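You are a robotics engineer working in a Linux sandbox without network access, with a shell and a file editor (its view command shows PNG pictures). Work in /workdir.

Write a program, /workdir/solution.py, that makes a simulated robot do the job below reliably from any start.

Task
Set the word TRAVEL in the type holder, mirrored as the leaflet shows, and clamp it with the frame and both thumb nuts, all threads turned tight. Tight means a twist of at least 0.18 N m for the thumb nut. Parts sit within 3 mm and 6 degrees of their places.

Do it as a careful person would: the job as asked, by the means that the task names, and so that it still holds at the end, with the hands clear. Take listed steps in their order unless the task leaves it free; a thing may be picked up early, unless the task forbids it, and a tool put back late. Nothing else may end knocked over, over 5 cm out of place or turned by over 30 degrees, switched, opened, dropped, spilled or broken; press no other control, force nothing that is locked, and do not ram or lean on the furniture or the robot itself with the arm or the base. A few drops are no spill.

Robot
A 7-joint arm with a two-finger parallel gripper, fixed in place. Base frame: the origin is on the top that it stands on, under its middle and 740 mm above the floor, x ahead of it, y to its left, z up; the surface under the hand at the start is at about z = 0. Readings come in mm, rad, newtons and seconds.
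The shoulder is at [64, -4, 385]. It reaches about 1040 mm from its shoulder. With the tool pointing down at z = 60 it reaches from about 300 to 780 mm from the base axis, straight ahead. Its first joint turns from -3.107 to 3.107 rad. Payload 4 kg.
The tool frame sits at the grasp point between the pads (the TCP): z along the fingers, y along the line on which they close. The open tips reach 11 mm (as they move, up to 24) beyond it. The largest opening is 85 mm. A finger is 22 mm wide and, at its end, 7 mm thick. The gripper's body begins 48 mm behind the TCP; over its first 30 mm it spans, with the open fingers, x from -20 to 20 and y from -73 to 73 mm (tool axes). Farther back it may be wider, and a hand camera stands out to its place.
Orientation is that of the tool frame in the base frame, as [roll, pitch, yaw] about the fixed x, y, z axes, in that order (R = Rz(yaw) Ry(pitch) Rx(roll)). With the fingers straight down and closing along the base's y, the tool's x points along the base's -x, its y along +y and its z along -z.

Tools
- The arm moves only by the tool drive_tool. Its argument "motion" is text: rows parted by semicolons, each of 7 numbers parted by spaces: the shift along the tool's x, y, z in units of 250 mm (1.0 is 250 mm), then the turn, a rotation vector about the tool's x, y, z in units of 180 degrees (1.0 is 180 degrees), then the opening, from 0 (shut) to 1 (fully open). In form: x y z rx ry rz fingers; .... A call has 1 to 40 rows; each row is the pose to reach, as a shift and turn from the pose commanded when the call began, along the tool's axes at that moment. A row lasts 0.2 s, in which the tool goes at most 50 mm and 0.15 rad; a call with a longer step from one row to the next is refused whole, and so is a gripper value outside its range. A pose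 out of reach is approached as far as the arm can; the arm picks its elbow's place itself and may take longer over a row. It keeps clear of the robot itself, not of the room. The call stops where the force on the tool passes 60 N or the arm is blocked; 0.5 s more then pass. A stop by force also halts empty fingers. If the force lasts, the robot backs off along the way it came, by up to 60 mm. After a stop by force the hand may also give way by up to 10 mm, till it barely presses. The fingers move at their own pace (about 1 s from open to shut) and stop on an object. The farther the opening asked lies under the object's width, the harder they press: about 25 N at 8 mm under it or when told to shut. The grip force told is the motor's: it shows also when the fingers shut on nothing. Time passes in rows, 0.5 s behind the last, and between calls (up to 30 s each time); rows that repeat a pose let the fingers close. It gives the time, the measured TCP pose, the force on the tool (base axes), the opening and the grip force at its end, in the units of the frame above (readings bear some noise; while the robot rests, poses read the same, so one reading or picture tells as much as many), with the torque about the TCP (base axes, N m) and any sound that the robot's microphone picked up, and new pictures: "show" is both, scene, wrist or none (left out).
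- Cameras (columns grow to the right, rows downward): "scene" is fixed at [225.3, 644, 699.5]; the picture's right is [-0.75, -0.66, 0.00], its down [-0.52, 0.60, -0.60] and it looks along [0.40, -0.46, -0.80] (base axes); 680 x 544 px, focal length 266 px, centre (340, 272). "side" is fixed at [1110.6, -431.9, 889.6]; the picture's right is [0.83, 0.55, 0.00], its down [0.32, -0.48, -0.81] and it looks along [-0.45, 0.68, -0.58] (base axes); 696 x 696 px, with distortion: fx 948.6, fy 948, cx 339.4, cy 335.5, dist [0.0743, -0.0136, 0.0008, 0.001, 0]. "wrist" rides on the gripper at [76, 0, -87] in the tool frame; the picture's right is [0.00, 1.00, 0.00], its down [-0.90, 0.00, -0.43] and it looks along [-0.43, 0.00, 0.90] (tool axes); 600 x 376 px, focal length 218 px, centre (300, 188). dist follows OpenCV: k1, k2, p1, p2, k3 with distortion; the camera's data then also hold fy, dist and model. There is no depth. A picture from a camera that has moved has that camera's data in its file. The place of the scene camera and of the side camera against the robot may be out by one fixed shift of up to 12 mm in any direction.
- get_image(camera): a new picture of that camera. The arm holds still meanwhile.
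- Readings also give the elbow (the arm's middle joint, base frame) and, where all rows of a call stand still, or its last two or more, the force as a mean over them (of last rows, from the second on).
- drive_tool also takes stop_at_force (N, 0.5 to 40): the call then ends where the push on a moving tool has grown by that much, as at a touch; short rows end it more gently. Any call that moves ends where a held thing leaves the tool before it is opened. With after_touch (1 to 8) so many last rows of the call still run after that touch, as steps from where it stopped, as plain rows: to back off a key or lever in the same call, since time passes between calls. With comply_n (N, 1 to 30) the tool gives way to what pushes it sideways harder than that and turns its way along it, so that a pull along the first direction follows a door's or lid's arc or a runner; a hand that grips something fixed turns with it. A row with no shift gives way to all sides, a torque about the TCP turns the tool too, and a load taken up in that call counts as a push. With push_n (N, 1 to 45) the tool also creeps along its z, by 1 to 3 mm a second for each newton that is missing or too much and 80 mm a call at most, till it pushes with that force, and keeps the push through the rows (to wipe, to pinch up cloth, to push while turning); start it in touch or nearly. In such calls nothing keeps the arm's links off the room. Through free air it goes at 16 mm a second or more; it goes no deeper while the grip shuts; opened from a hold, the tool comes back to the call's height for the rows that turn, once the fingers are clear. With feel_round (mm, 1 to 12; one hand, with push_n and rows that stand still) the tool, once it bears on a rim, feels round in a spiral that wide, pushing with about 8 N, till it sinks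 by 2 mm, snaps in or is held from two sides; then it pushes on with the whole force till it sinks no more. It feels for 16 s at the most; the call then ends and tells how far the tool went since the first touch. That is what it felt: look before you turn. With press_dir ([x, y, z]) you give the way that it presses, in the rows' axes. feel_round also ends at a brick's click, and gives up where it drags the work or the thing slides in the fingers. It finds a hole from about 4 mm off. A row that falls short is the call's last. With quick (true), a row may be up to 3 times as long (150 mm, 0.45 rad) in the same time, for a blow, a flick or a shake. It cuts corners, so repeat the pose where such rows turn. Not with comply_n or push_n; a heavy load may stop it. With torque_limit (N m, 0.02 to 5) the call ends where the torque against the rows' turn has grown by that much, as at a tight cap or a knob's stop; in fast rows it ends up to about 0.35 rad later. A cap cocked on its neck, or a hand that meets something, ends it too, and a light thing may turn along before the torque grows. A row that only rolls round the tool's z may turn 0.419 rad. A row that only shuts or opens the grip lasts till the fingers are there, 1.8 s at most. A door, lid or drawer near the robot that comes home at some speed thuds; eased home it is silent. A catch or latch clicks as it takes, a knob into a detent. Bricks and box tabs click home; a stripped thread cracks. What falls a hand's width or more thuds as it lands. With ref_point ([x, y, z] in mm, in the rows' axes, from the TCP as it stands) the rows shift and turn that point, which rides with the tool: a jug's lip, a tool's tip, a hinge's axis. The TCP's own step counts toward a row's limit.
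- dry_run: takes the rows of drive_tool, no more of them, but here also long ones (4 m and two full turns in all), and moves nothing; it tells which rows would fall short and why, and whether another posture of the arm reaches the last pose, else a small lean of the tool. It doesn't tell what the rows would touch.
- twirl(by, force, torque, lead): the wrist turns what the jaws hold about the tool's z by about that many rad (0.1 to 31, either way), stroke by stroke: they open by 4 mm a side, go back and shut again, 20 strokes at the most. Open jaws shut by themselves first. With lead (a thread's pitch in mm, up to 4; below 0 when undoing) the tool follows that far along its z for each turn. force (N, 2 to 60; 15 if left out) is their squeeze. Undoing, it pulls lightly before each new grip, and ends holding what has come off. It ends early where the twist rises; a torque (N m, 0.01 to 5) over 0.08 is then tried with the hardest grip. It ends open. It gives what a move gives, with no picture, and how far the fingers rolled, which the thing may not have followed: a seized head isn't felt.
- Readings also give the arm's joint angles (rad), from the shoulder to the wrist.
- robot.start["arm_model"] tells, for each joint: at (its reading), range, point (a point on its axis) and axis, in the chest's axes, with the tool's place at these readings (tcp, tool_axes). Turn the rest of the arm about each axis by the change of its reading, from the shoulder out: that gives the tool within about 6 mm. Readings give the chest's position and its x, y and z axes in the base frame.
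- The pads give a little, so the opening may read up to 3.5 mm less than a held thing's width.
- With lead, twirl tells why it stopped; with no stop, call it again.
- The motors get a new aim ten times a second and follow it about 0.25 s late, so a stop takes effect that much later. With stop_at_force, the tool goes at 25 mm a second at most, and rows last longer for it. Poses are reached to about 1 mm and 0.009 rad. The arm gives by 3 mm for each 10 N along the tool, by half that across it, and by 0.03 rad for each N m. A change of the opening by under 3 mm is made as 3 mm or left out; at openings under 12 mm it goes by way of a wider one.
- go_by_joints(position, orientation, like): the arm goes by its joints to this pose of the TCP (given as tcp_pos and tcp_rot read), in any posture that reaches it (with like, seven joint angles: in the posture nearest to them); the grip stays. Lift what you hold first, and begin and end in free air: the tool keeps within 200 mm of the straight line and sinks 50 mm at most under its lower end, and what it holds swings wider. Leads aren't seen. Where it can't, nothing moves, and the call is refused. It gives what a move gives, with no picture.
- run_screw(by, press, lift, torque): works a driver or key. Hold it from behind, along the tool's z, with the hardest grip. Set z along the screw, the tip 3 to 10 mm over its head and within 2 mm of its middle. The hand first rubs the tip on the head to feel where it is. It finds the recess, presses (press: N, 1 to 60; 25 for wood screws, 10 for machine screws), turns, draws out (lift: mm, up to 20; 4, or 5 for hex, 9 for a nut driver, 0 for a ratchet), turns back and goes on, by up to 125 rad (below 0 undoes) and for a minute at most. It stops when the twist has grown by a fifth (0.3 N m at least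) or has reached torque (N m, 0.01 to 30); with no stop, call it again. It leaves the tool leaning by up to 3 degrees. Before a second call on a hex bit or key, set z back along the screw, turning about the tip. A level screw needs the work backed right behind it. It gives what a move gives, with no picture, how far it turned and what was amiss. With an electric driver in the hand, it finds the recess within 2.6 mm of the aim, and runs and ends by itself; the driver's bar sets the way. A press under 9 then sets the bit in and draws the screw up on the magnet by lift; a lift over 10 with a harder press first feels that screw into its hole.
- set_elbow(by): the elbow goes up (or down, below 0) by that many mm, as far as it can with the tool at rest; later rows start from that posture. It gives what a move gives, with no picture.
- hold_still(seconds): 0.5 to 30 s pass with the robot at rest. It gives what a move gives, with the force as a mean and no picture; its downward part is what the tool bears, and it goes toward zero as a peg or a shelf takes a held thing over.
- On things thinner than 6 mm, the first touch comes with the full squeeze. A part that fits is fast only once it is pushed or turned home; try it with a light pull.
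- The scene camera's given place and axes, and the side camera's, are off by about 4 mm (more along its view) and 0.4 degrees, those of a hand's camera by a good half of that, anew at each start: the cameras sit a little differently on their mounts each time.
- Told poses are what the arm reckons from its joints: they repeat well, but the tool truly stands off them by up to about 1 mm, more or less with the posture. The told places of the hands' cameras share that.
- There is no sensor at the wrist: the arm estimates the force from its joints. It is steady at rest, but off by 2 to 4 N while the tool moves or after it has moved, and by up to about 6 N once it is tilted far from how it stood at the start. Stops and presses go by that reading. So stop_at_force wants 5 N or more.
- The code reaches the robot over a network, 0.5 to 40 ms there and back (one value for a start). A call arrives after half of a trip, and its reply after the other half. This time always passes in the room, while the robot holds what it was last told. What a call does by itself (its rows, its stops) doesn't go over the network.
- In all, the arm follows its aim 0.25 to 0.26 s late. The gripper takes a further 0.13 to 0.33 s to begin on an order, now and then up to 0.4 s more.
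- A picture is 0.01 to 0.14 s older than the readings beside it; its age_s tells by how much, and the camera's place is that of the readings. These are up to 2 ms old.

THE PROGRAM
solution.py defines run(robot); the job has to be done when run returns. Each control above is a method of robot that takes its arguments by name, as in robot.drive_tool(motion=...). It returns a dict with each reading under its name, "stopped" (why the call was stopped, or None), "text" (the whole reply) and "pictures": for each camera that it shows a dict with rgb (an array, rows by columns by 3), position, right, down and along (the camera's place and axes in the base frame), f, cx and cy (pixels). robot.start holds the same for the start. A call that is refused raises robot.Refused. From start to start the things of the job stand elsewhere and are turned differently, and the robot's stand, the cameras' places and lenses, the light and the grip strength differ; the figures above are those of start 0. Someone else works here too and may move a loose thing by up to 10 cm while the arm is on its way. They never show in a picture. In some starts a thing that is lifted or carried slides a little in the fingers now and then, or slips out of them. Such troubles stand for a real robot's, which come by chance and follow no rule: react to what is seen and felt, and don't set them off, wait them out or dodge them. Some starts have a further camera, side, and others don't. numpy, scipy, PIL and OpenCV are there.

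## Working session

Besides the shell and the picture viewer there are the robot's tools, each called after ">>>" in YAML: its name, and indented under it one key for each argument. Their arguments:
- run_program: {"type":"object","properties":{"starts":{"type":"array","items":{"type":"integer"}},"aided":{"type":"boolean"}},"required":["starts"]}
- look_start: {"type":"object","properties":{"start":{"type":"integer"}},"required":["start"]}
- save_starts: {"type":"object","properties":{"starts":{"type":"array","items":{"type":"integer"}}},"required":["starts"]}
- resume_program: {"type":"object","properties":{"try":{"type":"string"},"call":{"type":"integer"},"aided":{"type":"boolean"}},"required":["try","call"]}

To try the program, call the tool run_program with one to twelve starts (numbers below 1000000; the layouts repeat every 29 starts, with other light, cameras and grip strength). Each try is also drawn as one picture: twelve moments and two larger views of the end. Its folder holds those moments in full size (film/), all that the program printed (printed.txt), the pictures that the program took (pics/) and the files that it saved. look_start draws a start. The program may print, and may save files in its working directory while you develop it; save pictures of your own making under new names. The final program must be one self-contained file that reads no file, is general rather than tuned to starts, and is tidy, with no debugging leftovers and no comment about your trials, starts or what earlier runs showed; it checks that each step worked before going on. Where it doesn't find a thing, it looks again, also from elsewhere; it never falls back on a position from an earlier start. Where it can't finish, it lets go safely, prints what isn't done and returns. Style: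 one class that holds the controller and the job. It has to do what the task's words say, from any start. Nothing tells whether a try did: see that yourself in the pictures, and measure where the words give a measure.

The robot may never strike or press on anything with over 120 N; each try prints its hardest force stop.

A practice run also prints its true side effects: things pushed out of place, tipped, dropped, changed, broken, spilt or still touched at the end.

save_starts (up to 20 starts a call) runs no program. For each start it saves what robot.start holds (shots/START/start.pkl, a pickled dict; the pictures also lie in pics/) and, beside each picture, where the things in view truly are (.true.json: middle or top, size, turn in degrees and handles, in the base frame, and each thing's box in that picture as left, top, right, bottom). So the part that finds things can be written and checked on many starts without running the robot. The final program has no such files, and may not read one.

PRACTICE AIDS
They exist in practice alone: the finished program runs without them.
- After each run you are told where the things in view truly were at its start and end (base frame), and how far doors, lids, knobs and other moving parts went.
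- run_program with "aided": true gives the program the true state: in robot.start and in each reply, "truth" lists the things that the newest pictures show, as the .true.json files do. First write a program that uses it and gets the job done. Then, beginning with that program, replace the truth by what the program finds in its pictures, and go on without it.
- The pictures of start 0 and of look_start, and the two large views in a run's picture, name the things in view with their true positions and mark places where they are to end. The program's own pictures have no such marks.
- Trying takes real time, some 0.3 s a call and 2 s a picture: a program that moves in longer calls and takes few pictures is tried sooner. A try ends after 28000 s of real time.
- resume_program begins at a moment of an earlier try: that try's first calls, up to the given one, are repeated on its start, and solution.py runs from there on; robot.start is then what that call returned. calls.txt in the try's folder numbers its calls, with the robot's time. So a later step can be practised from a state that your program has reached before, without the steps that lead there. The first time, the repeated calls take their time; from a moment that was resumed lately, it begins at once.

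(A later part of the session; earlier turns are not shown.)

View /tmp/a.png

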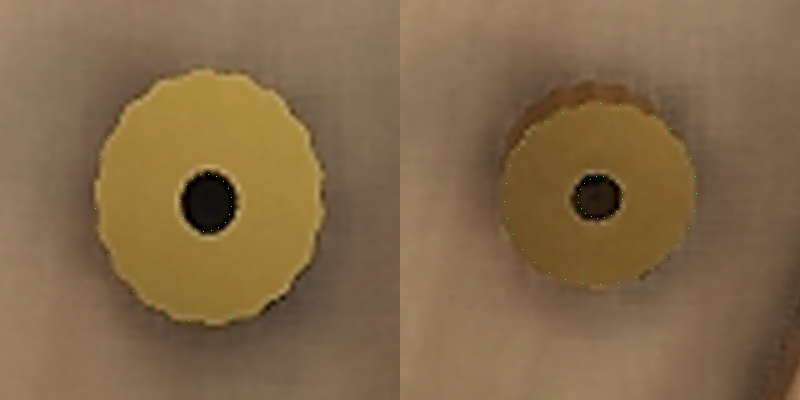

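```bash
cd /workdir && wc -l dev/p*.py && cat dev/build.sh && cat dev/p7_job.py
```

```text
  127 dev/p1_geom.py
  137 dev/p2_cam.py
   44 dev/p3_holder.py
  206 dev/p4_parts.py
   51 dev/p5_leaflet.py
  219 dev/p6_arm.py
  754 dev/p7_job.py
 1538 total
#!/bin/sh
# build.sh [final]: assemble solution.py, with the dev hooks unless "final"
cd /workdir; cat dev/p[0-9]*.py > solution.py; [ "$1" = final ] || cat dev/hooks.py >> solution.py; python -m py_compile solution.py; rm -rf __pycache__


# ---------------------------------------------------------------- the job

NUT_TORQUE, NUT_PITCH = 0.35, 1.0
MOST_TRIES = 8

# In the holder's axes. What stands beyond the work area isn't looked at, so a fence keeps the hand off it.
WORK_AREA = box((-540, 440), (-260, 340), 99)
FENCE = np.vstack([outline(*[rectangle((-600, 560), (-420, 480), z) for z in spread(10, 110, 25)], step=25)[:, :3],
                   grid([-680], spread(-420, 480, 25), spread(110, 280, 25))])
STRETCHES = ([(x, (-190, 20), 290, 150) for x in (200, 20, -170, -360)]
             + [(-350, (0, 220), 330, 60), (-60, (-20, 140), 330, 150), (200, (-20, 140), 330, 100)])


class Typesetter:
    """The controller and the job. A step that goes wrong raises RuntimeError and is tried afresh."""

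    def __init__(self, robot):
        self.robot = robot
        self.reply = robot.start
        self.aim = self.tool
        self.opening = min(self.reply["gripper_width"], WIDE_OPEN)
        self.open_view = make_view(robot.start["pictures"]["wrist"], self.tool, WIDE_OPEN)
        self.mount = np.zeros(6)
        self.holder = self.leaflet = self.wood = None
        self.loose, self.held = [], None
        self.row, self.frame, self.nuts, self.tight = [], None, {}, set()
        self.missed = []
        self.surveys = 0

    # ------------------------------------------------------------ moving

    @property
    def tool(self):
        pose = shift(*self.reply["tcp_pos"])
        pose[:3, :3] = Rotation.from_euler("xyz", self.reply["tcp_rot"]).as_matrix()
        return pose

    @property
    def stance(self):
        return stance_of(self.aim)

    @property
    def joints(self):
        return np.degrees(self.reply["joint angles"])

    @property
    def height(self):
        """Of the lowest point of the hand and what it holds."""
        return lowest(self.aim, self.held.width if self.held else self.opening, self.held)

    def lost_hold(self):
        return self.held is not None and self.reply["gripper_width"] < self.held.width - 5

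    def take_reply(self, reply, aim, touch_wanted=False):
        """Note how a move toward the aim ended. Returns whether it was stopped."""
        self.reply, stopped = reply, reply["stopped"]
        self.aim = self.tool if stopped or np.linalg.norm((self.tool - aim)[:3, 3]) > 10 else aim
        if self.lost_hold():
            raise RuntimeError(f"the {self.held.kind} has left the fingers")
        if stopped and not touch_wanted:
            raise RuntimeError(f"the arm was {stopped}")
        return bool(stopped)

    def drive(self, poses, **options):
        """One row for each of the tool's poses. Returns whether a touch ended the call."""
        rows = [[*step[:3, 3] / 250, *rotation_of(step) / 180, self.opening / WIDE_OPEN]
                for step in inverse(self.aim) @ poses]
        motion = "; ".join(" ".join(f"{value:.5f}" for value in row) for row in rows)
        return self.take_reply(self.robot.drive_tool(motion=motion, **options), poses[-1], bool(options))

    def swing(self, pose, joints):
        """Go to the pose by the joints, which end near these angles; if that is refused, the same way by rows."""
        angles = Rotation.from_matrix(pose[:3, :3]).as_euler("xyz")
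        try:
            self.take_reply(self.robot.go_by_joints(position=pose[:3, 3].tolist(), orientation=angles.tolist(),
                                                    like=np.radians(joints).tolist()), pose)
        except self.robot.Refused:
            self.follow(sweep(self.joints, joints))
        if np.linalg.norm((self.tool - pose)[:3, 3]) > 20:
            raise RuntimeError("the arm fell short of its aim")

    def follow(self, poses, **options):
        """Pass through the tool's poses, a few at a call. Returns whether a touch ended the way."""
        calls = [poses[first:first + 24] for first in range(0, len(poses), 24)]
        return any(self.drive(rows + rows[-1:], **options) for rows in calls)

    def move(self, goal):
        """Go straight to a stance nearby, through free air."""
        for limit in (1.2, 1.2, 4.0):
            self.follow(straight(self.stance, goal, 15 if self.held else 25))
            if abs(change(stance_of(self.tool), goal)).max() < limit:
                error = inverse(self.aim) @ self.tool
                self.aim = self.aim @ nudge(0.3 * np.r_[error[:3, 3], rotation_of(error)])
                return
            self.aim = self.tool
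        raise RuntimeError("the arm fell short of its aim")

    def rise(self, height):
        if height > 0:
            self.move(raised(self.stance, height))

    def feel(self, way, force=6.0, step=1.5):
        """Creep along the way (x, y, z) till something is touched. Returns how much of the way is left."""
        goal = self.stance + [*way, 0, 0]
        self.follow(straight(self.stance, goal, step), stop_at_force=force)
        return (goal[:3] - self.tool[:3, 3]) @ way / np.linalg.norm(way)

    def lower_to(self, z, **options):
        return self.feel([0, 0, min(z - self.stance[2], -0.1)], **options)

    def fingers(self, opening):
        if abs(opening - self.opening) > 0.5:
            self.opening = opening
            self.drive([self.aim] * 3)
        return self.reply["gripper_width"]

    def obstacles(self, without=None):
        """Points all over the known things."""
        parts = [*self.loose, *self.row, *self.nuts.values(), self.frame]
        things = [(self.holder, HOLDER.cloud), (self.holder, FENCE), (self.leaflet, LEAFLET.cloud)]
        things += [(part.pose, shape_of(part.kind).cloud) for part in parts if part and part is not without]
        return np.vstack([ROBOT] + [apply(pose, cloud) for pose, cloud in things if pose is not None])

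    def route(self, goal):
        opening = self.held.width if self.held else self.opening
        floor = 300 if self.leaflet is None else 35
        return plan_route(self.stance, self.joints, goal, opening, self.obstacles(), self.held, floor)

    def travel(self, goal, route=None):
        """Go to the stance, over and around the things on the table."""
        route = route or self.route(goal)
        if route is None:
            raise RuntimeError("there is no free way for the hand")
        way, end = route
        passes = [joints for a, b in zip([self.joints, *way], way) if abs(b - a).max() > 0.3
                  for joints in between(a, b, [45] * 6 + [360])]
        for joints in passes[:-1]:
            self.swing(tool_at(joints), joints)
        self.swing(tool_pose(end), way[-1])
        if abs(change(stance_of(self.tool), goal)).max() > 2:
            self.move(goal)

    # ------------------------------------------------------------ taking pictures

    def picture(self):
        picture = self.robot.get_image(camera="wrist")["pictures"]["wrist"]
        view = make_view(picture, self.tool, self.reply["gripper_width"])
        view.camera = view.told @ nudge(self.mount)
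        return view

    def view_from(self, eyes, points):
        """A picture that shows the points, from the cheapest of the eyes (cost, place) that can be reached."""
        seat = inverse(self.open_view.tool) @ self.open_view.told
        free = self.open_view.free.astype(np.float32)
        cloud, here = self.obstacles(), self.stance
        if self.leaflet is not None:
            eyes = [eye for eye in eyes if not behind_leaflet(self.leaflet, eye[1], [points.mean(0)])[0]]
        turns = grid(here[3] + np.arange(-180, 180, 15), [here[4], 0, -10, 10, -20, 20, 30, 40])
        twists = wrap(turns[:, 0] - heading(points.mean(0) - SHOULDER))
        turn_costs = 0.02 * abs(twists - self.joints[6]) + 0.05 * abs(turns[:, 1] - here[4]) + 0.15 * abs(turns[:, 1])
        blocked = 0
        for index in np.argsort(np.add.outer([cost for cost, _ in eyes], turn_costs), axis=None):
            eye, (yaw, lean) = eyes[index // len(turns)][1], turns[index % len(turns)]
            stance = np.r_[eye - apply(tool_pose([0, 0, 0, yaw, lean]), seat[:3, 3]), yaw, lean]
            tool = tool_pose(stance)
            if (sample(free, project(self.open_view, points, tool @ seat)).min() < 0.99 or not reachable(stance, 8)
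                    or lowest(tool, WIDE_OPEN) < 50 or clearance(tool, WIDE_OPEN, cloud) < 15):
                continue
            route = self.route(stance)
            if route:
                self.travel(stance, route)
                self.fingers(WIDE_OPEN)
                return self.picture()
            blocked += 1
            if blocked > 3:
                break
        return None

    def view_near(self, eye, points, leeway=(0, 45, 90, 150)):
        """A picture of the points from the eye, or from as near to it as can be."""
        eyes = [(0.08 * size + 0.12 * rise, eye + offset + [0, 0, rise])
                for size in leeway for offset in ring(size, 0, 8 if size else 1) for rise in (0, 40, 100)]
        return self.view_from(eyes, points)

    def stereo(self, points, height):
        """Two pictures of the points: from that high above them, and from a little aside."""
        middle = points.mean(0)
        first = self.view_near(middle + [0, 0, height], points)
        if first:
            places = first.camera[:3, 3] + ring(0.4 * height, 0, 12)
            eyes = [(0.03 * np.linalg.norm((place - middle)[:2]) + 0.1 * rise, place + [0, 0, rise])
                    for place in places for rise in (0, 40)]
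            second = self.view_from(eyes, points)
            if second:
                return [first, second]
        raise RuntimeError("the camera can't get a look at a part")

    def overlook(self, stretches, aside=0.0):
        """Pictures from above of stretches of the table, each as x, two ys, height and half width."""
        views = [self.view_near(apply(self.holder, [x + aside, np.mean(ys), height]),
                                apply(self.holder, grid([x - width, x + width], ys, [0])))
                 for x, ys, height, width in stretches]
        return [view for view in views if view]

    # ------------------------------------------------------------ finding the holder

    def locate_holder(self):
        """Sweep the table from above till the holder shows."""
        self.rise(360 - self.stance[2])
        self.fingers(WIDE_OPEN)
        here = heading(wrist_of(self.stance))
        for out, bearing in product((500, 380), sorted(range(-80, 81, 40), key=lambda bearing: abs(bearing - here))):
            self.travel(np.r_[(SHOULDER + apply(turn(z=bearing), [out, 0, 0]))[:2], 360, bearing, 12])
            pose, score = find_holder(self.picture())
            if score > 0.65:
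                self.holder = pose
                return
        raise RuntimeError("the type holder is nowhere to be seen")

    def locate_leaflet(self):
        """The leaflet is the one tall thing near the holder: the hand stays high till it is found."""
        views = []
        for x in (0, -220, 120, -100):
            views += self.overlook([(x, (-20, 190), 450, 45)])
            pose, score = find_leaflet(views, self.holder) if len(views) > 1 else (None, 0.0)
            if score > 0.15:
                self.leaflet = fit_edges(views, pose, LEAFLET, (4, 3, 2))[0]
                return views
        raise RuntimeError("the leaflet is nowhere to be seen")

    def calibrate(self, high_views):
        """Measure the holder and the camera's seat on the hand together, from all sides."""
        views = []
        for x, twist, z in ((-90, -120, 115), (90, -45, 115), (-40, 0, 200), (-90, 45, 115), (60, 120, 115)):
            middle = apply(self.holder, [x, 0, z])
            yaw = heading(middle - SHOULDER) + twist
            stance = np.r_[middle - apply(turn(z=yaw), [20, 0, 0]), yaw, 0]
            if reachable(stance, 4) and clearance(tool_pose(stance), WIDE_OPEN, self.obstacles()) > 15:
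                self.travel(stance)
                views.append(self.picture())
        for start in [self.holder] + [find_holder(view)[0] for view in views[2:3]]:
            for view in views:
                view.camera = view.told
            holder, mount, share = fit_edges(views, start, HOLDER, (12, 8, 4, 2, 2, 2), mount=np.zeros(6))
            if len(views) >= 3 and share > 0.45:
                break
        else:
            raise RuntimeError("the holder's edges don't fit")
        self.holder, self.mount = holder, mount
        for view in high_views:
            view.camera = view.told @ nudge(mount)
        self.leaflet = fit_edges(high_views, self.leaflet, LEAFLET, (4, 3, 2))[0]
        table = apply(holder, grid(spread(-350, 200, 10), spread(-150, 100, 10), [0]))
        colours = [sample(view.colour, project(view, table[in_sight(view, table)])) for view in views + high_views]
        self.wood = np.median(np.vstack(colours), 0)

    def prepare(self):
        self.locate_holder()
        self.calibrate(self.locate_leaflet())

    # ------------------------------------------------------------ finding the parts

    def surface(self, points):
        """The height of the table, or of the holder and the frame on it, at these points."""
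        local = apply(inverse(self.holder), points)[:, :2]
        boxes = HOLDER.boxes + ([corners + [0, 0, BAR_TOP] for corners in FRAME.boxes] if self.frame else [])
        return np.max([high[2] * ((local >= low[:2]) & (local <= high[:2])).all(1) for low, high in boxes], 0)

    def levels_at(self, place):
        """The heights on which a thing near this place may rest."""
        levels = set(self.surface(place + ring(10, 0, 8)))
        levels |= {floor for top, floor in ((0, BOARD_TOP), (SLOT_TOP, SLOT_FLOOR)) if top in levels}
        return sorted(levels)

    def lump_at(self, place, kind="spot", sure=1.0):
        return SimpleNamespace(kind=kind, pose=shift(*place[:2], self.surface([place])[0]), sure=sure)

    def spots_in(self, views, middle, size):
        """Small brass things in a square of the table, each with how sure it is."""
        side = spread(-size, size, 3.0)
        points = grid(side, side, [0]) + [middle[0], middle[1], 0]
        brass = map_table(views, [brassiness(view.colour, self.wood) for view in views],
                          points + np.outer(self.surface(points) + 12, [0, 0, 1]), self.leaflet)
        plain = map_table(views, [plain_wood(view, self.wood) for view in views], points, self.leaflet)
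        brass, plain = (np.nan_to_num(values).reshape(len(side), -1) for values in (brass, plain))
        blob = cv2.GaussianBlur(brass, (0, 0), 2) - cv2.GaussianBlur(brass, (0, 0), 7)
< truncated lines 301-466 >
...ol = tool_pose(stance)
        if not (reachable(stance, 2) and reachable(raised(stance, 45), 2) and lowest(tool, width + 10) > 0.5):
            return None
        gaps = {extra: min(descent_clearance(tool, width + extra, cloud), 4) for extra in (6, 12)}
        extra = max(gaps, key=lambda extra: gaps[extra] + extra / 8)
        if gaps[extra] < 1 or clearance(tool, width, cloud) < 1:
            return None
        again = sum(np.linalg.norm((stance - other)[:3]) < 8 and abs(wrap(2 * (stance - other)[3])) < 50
                    for other in self.missed)
        return width + extra, (4 - gaps[extra]) + (12 - extra) / 4 + 3 * again + strain(stance) / 100

    def pick(self, part, stance, width, opening):
        """Take the part with the hand at this stance."""
        self.fingers(opening)
        self.travel(raised(stance, 32))
        if self.lower_to(stance[2], force=8, step=3) > 1.8 or abs(self.fingers(0) - width) > 3:
            self.missed.append(stance)
            self.fingers(opening)
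            raise RuntimeError(f"the fingers didn't get hold of the {part.kind}")
        self.forget(part)
        self.held = part
        part.width, part.taken = width, stance
        part.grip = inverse(tool_pose(stance)) @ part.pose
        part.grip[::2, 3] = (inverse(self.tool) @ part.pose)[::2, 3]
        self.rise(45)

    def release(self):
        part, self.held = self.held, None
        part.pose = self.tool @ part.grip
        self.fingers(part.width + 8)
        self.rise(30)
        return part

    def set_down(self, stance):
        """Put the held part on the table, with the hand near this stance."""
        self.travel(raised(stance, 34))
        if self.lower_to(stance[2] - 4) > 17:
            raise RuntimeError(f"something is in the way of the {self.held.kind}")
        part = self.release()
        self.loose.append(self.lump_at(centre_of(part)) if part.kind == "sort" else part)

    def bare_places(self, part):
        """Stretch by stretch: points of the table, and how much bare table lies around each."""
        xs, ys = spread(-450, 330, 3), spread(-230, 130, 3)
        points = apply(self.holder, grid(xs, ys, [0]))
        nearest = np.clip(apply(inverse(self.holder), centre_of(part))[0] - 80, -350, 0)
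        for x in (nearest, -350, -120, 60):
            views = [view for aside in (-50, 50) for view in self.overlook([(x, (-190, 20), 300, 150)], aside)]
            plain = map_table(views, [plain_wood(view, self.wood) for view in views], points, self.leaflet)
            bare = np.pad((np.nan_to_num(plain) > 0.6).reshape(len(xs), -1), 1).astype(np.uint8)
            yield points, 3 * cv2.distanceTransform(bare, cv2.DIST_L2, 5)[1:-1, 1:-1].ravel()

    def shift_part(self, part, seat):
        """Set the part down, upright if it can be, where the hand can take it from straight above."""
        def handy(moved):
            """Whether the next grip on the part will bring it on: a quarter turn, or the way to its seat."""
            if upright(moved):
                return part.kind == "sort" or self.setting_plan(moved, seat, cloud)
            return moved.turned or any(strain(stance_of(moved.pose @ grip)) < 60 for grip in turning[:12])

        cloud, grips, ways = self.obstacles(part), [], carrying_grips(part)
        turning = [inverse(part.pose) @ tool_pose(stance) for _, stance, _, angle in ways if angle]
        for cost, stance, width, angle in ways:
            access = self.access(stance, width, cloud) if len(grips) < 40 else None
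            if access:
                grips.append((cost + access[1], stance, width, access[0], angle))
        if not grips:
            raise RuntimeError(f"the hand can't get at the {part.kind}")
        grips.sort(key=lambda grip: grip[0])
        for points, room in self.bare_places(part):
            tree = cKDTree(points[:, :2])
            out = np.linalg.norm(points[:, :2] - SHOULDER[:2], axis=1)
            places = points[(room > 32) & (out > 380) & (out < 660)][::23]
            places = places[np.argsort(np.linalg.norm(places - centre_of(part), axis=1))][:120]
            for (_, stance, width, opening, angle), place in product(grips[:12], places):
                moved = SimpleNamespace(kind=part.kind, grip=inverse(tool_pose(stance)) @ part.pose, turned=angle)
                for yaw in stance[3] + np.array(sorted(range(-180, 180, 15), key=abs)):
                    goal = np.array([0, 0, 0, yaw, stance[4] + angle], float)
                    body = apply(tool_pose(goal) @ moved.grip, shape_of(part.kind).cloud)
                    goal[:3] = place - [*body.mean(0)[:2], body[:, 2].min()]
                    moved.pose = tool_pose(goal) @ moved.grip
                    if (reachable(goal, 10) and reachable(raised(goal, 45), 10)
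                            and room[tree.query((body[::7] + goal[:3])[:, :2])[1]].min() > 14
                            and clearance(tool_pose(goal), opening, cloud, moved) > 15 and handy(moved)):
                        self.pick(part, stance, width, opening)
                        return self.set_down(goal)
        raise RuntimeError(f"there is no bare place for the {part.kind}")

    def setting_plan(self, part, seat, cloud):
        """The best stance, width and opening for taking the part so that it can be put on the seat, or None."""
        plans = []
        for cost, stance, width in setting_grips(part):
            there = stance_of(seat @ inverse(part.pose) @ tool_pose(stance))
            access = self.access(stance, width, cloud) if part.kind == "nut" or reachable(there, 4) else None
            if access:
                cost += access[1] + (0 if part.kind == "nut" else strain(there) / 80)
                plans.append((cost, stance, width, access[0]))
        return min(plans, key=lambda plan: plan[0])[1:] if plans else None

    def fetch(self, kind, seat):
        """Take a part of this kind so that the hand can put it on the seat."""
        for _ in range(MOST_TRIES):
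            part = self.find(kind)
            plan = part.kind == kind and upright(part) and self.setting_plan(part, seat, self.obstacles(part))
            if plan:
                return self.pick(part, *plan)
            self.shift_part(part, seat)
        raise RuntimeError(f"the {kind} can't be taken from above")

    def measure_held(self, resting_at=None):
        """See where the part sits between the fingers.

        A small part's slide along the line of sight doesn't show, unless the part rests at a known height.
        """
        part, view = self.held, self.picture()
        view.free[3:-60, 3:-3] = True
        pose = view.tool @ part.grip
        if resting_at is not None:
            pose[2, 3] = resting_at
        if part.kind in GLYPHS:
            pose, score = max((fit_glyph([view], pose @ shift(x), part.kind, (0, 1)) for x in (0, -3, 3, -6, 6)),
                              key=lambda fit: fit[1])
        else:
            free = (0, 1, 2, 4) if part.kind == "frame" else (0, 1)
            pose, _, score = fit_edges([view], pose, shape_of(part.kind), (10, 6, 4, 3, 2, 2), free)
        if score < 0.5:
            raise RuntimeError(f"the {part.kind} sits badly in the fingers")
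        grip = inverse(view.tool) @ pose
        slide = (grip - part.grip)[:3, 3] * [1, 0, 1]
        if part.kind != "frame" and resting_at is None:
            sight = (inverse(view.tool) @ view.camera - grip)[:3, 3] * [1, 0, 1]
            slide -= sight * (slide @ sight) / (sight @ sight)
        grip[:3, 3] = part.grip[:3, 3] + slide
        part.grip = grip

    def stance_for(self, pose):
        """The stance that brings the held part to this pose."""
        return stance_of(pose @ inverse(self.held.grip))

    def held_in_holder(self):
        return apply(inverse(self.holder), (self.tool @ self.held.grip)[:3, 3])

    # ------------------------------------------------------------ the steps

    def close_up(self):
        """Slide the held sort along the slot till it bears on the row."""
        for _ in range(2):
            way = seat_x(len(self.row)) + 6 - self.held_in_holder()[0]
            if self.feel(self.holder[:3, 0] * max(way, 1), force=5, step=0.6) < 8.5:
                break

    def set_sort(self):
        letter = WORD[len(self.row)]
        x = apply(inverse(self.holder), self.row[-1].pose[:3, 3])[0] - 16 if self.row else seat_x(0)
        entry = self.holder @ shift(x - 5.5, 0, SLOT_TOP)
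        self.fetch(letter, entry)
        self.travel(self.stance_for(entry @ shift(z=18)))
        for aside in (0, 1.2, -1.2, 2.2, -2.2):
            self.measure_held()
            above = self.stance_for(entry @ shift(0, aside, 18))
            self.move(above)
            if letter == WORD[-1]:
                # The last gap is barely wider than the sort: find it from the top of the slot's end wall.
                self.lower_to(above[2] - 23)
                self.rise(2)
                self.close_up()
            self.lower_to(SLOT_TOP + 1.5 + finger_tip(20), force=7)
            if self.held_in_holder()[2] < SLOT_TOP - 3.5:
                if letter != WORD[-1]:
                    self.close_up()
                self.row.append(self.release())
                return
            self.rise(above[2] - self.stance[2])
        raise RuntimeError(f"the {letter} doesn't go into the slot")

    def lay_frame(self):
        seat = self.holder @ shift(z=BAR_TOP)
        self.fetch("frame", seat)
        seat = min((seat, seat @ turn(z=180)), key=lambda pose: strain(self.stance_for(pose)))
        self.travel(self.stance_for(seat @ shift(z=36)))
        for offset in [(0, 0, 0), *ring(1.2, 0, 4), *ring(2.4, 0, 6)]:
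            self.measure_held()
            home = self.stance_for(seat @ shift(*offset))
            self.move(raised(home, 18))
            if self.lower_to(home[2] - 3, force=8) < 5.5:
                self.frame = self.release()
                return
            self.rise(home[2] + 18 - self.stance[2])
        raise RuntimeError("the frame doesn't go down over the studs")

    def start_nut(self, side):
        """Set a nut on the stud and turn it on till it holds against a light pull."""
        stud = self.holder @ shift(side * STUD_X, 0, STUD_TOP)
        outward = heading(stud[:3, 3] - SHOULDER)

        def over_stud(twist, height):
            stance = np.array([0, 0, 0, outward + twist, 0.0])
            stance[:3] = stud[:3, 3] + [0, 0, height] - apply(tool_pose(stance), self.held.grip[:3, 3])
            return stance

        self.fetch("nut", stud)
        self.travel(over_stud(140, 20))
        self.measure_held()
        for tries in range(6):
            self.move(over_stud(140, 7))
            self.feel([0, 0, -15], force=5, step=1)
            self.measure_held(resting_at=STUD_TOP - 0.3)
            if apart(self.tool @ self.held.grip, stud) < 1.6 + 0.3 * tries:
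                self.follow([tool_pose(over_stud(140 - angle, -1.5 - NUT_PITCH * angle / 360))
                             for angle in range(7, 281, 7)])
                if self.feel([0, 0, 9], force=9, step=0.7) > 4:
                    self.nuts[side] = self.release()
                    return
                self.rise(20)
                self.travel(over_stud(140, 20))
            else:
                self.rise(4)
        raise RuntimeError("the nut's thread doesn't catch")

    def tighten_nut(self, side):
        """Run the nut down and twist it tight, twice over."""
        place = apply(self.holder, [side * STUD_X, 0, self.nuts[side].pose[2, 3] + 5.5 + finger_tip(26)])
        stance = np.r_[place, heading(place - SHOULDER), 0]
        self.fingers(38)
        self.travel(raised(stance, 25))
        if self.lower_to(stance[2], force=8, step=3) > 2.5:
            raise RuntimeError("the fingers can't get down around the nut")
        stops = 0
        for _ in range(8):
            self.reply = self.robot.twirl(by=25, force=15, torque=NUT_TORQUE, lead=NUT_PITCH)
            self.aim, self.opening = self.tool, self.reply["gripper_width"]
            told = self.reply["text"]
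            if "hold nothing" in told:
                del self.nuts[side]
                raise RuntimeError("the nut isn't on its stud")
            stops = stops + 1 if "rose to the torque" in told or "turns too hard" in told else 0
            if stops == 2:
                self.tight.add(side)
                return self.rise(30)
        raise RuntimeError("the nut doesn't come tight")

    def recover(self):
        """After a mishap: note where a lost part may lie, put a held one back, and lift the hand."""
        if self.lost_hold():
            part, self.held = self.held, None
            part.pose = self.tool @ part.grip
            place = centre_of(part)
            part.pose = level(*place[:2], 0, heading(part.pose[:3, 0]))
            self.loose.append(part if part.kind == "frame" else self.lump_at(place))
        if self.held:
            self.rise(20)
            self.set_down(self.held.taken)
        self.rise(80 - self.height)

    def withdraw(self):
        """Let go of what may still be held, on whatever is below, and take the hand clear."""
        if self.held and not self.lost_hold():
            self.feel([0, 0, -self.height - 5])
            self.release()
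        self.held = None
        self.rise(150 - self.height)

    def undone(self):
        """What is still to do, in order: each as its name and its step."""
        steps = [("find the holder", self.prepare)] if self.wood is None else []
        steps += [(f"set the {letter}", self.set_sort) for letter in WORD[len(self.row):]]
        if not self.frame:
            steps.append(("lay the frame on", self.lay_frame))
        for side, name in ((1, "first"), (-1, "second")):
            if side not in self.nuts:
                steps.append((f"start the {name} nut", partial(self.start_nut, side)))
            if side not in self.tight:
                steps.append((f"tighten the {name} nut", partial(self.tighten_nut, side)))
        return steps

    def attempt(self, name, step):
        try:
            step()
        except (RuntimeError, self.robot.Refused) as trouble:
            print(f"Trouble with the step '{name}': {trouble}.")
            return False
        return True

    def work(self):
        tries = Counter()
        while self.undone():
            name, step = self.undone()[0]
            tries[name] += 1
            if tries[name] > MOST_TRIES:
                break
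            if not self.attempt(name, step) and not any(self.attempt("recover", self.recover) for _ in range(3)):
                break
            if step != self.prepare:
                self.attempt("check the holder", self.check_holder)
        self.attempt("withdraw", self.withdraw)
        left = [name for name, _ in self.undone()]
        print(f"Not done: {', '.join(left)}." if left else "The word is set and clamped.")


def run(robot):
    Typesetter(robot).work()
```

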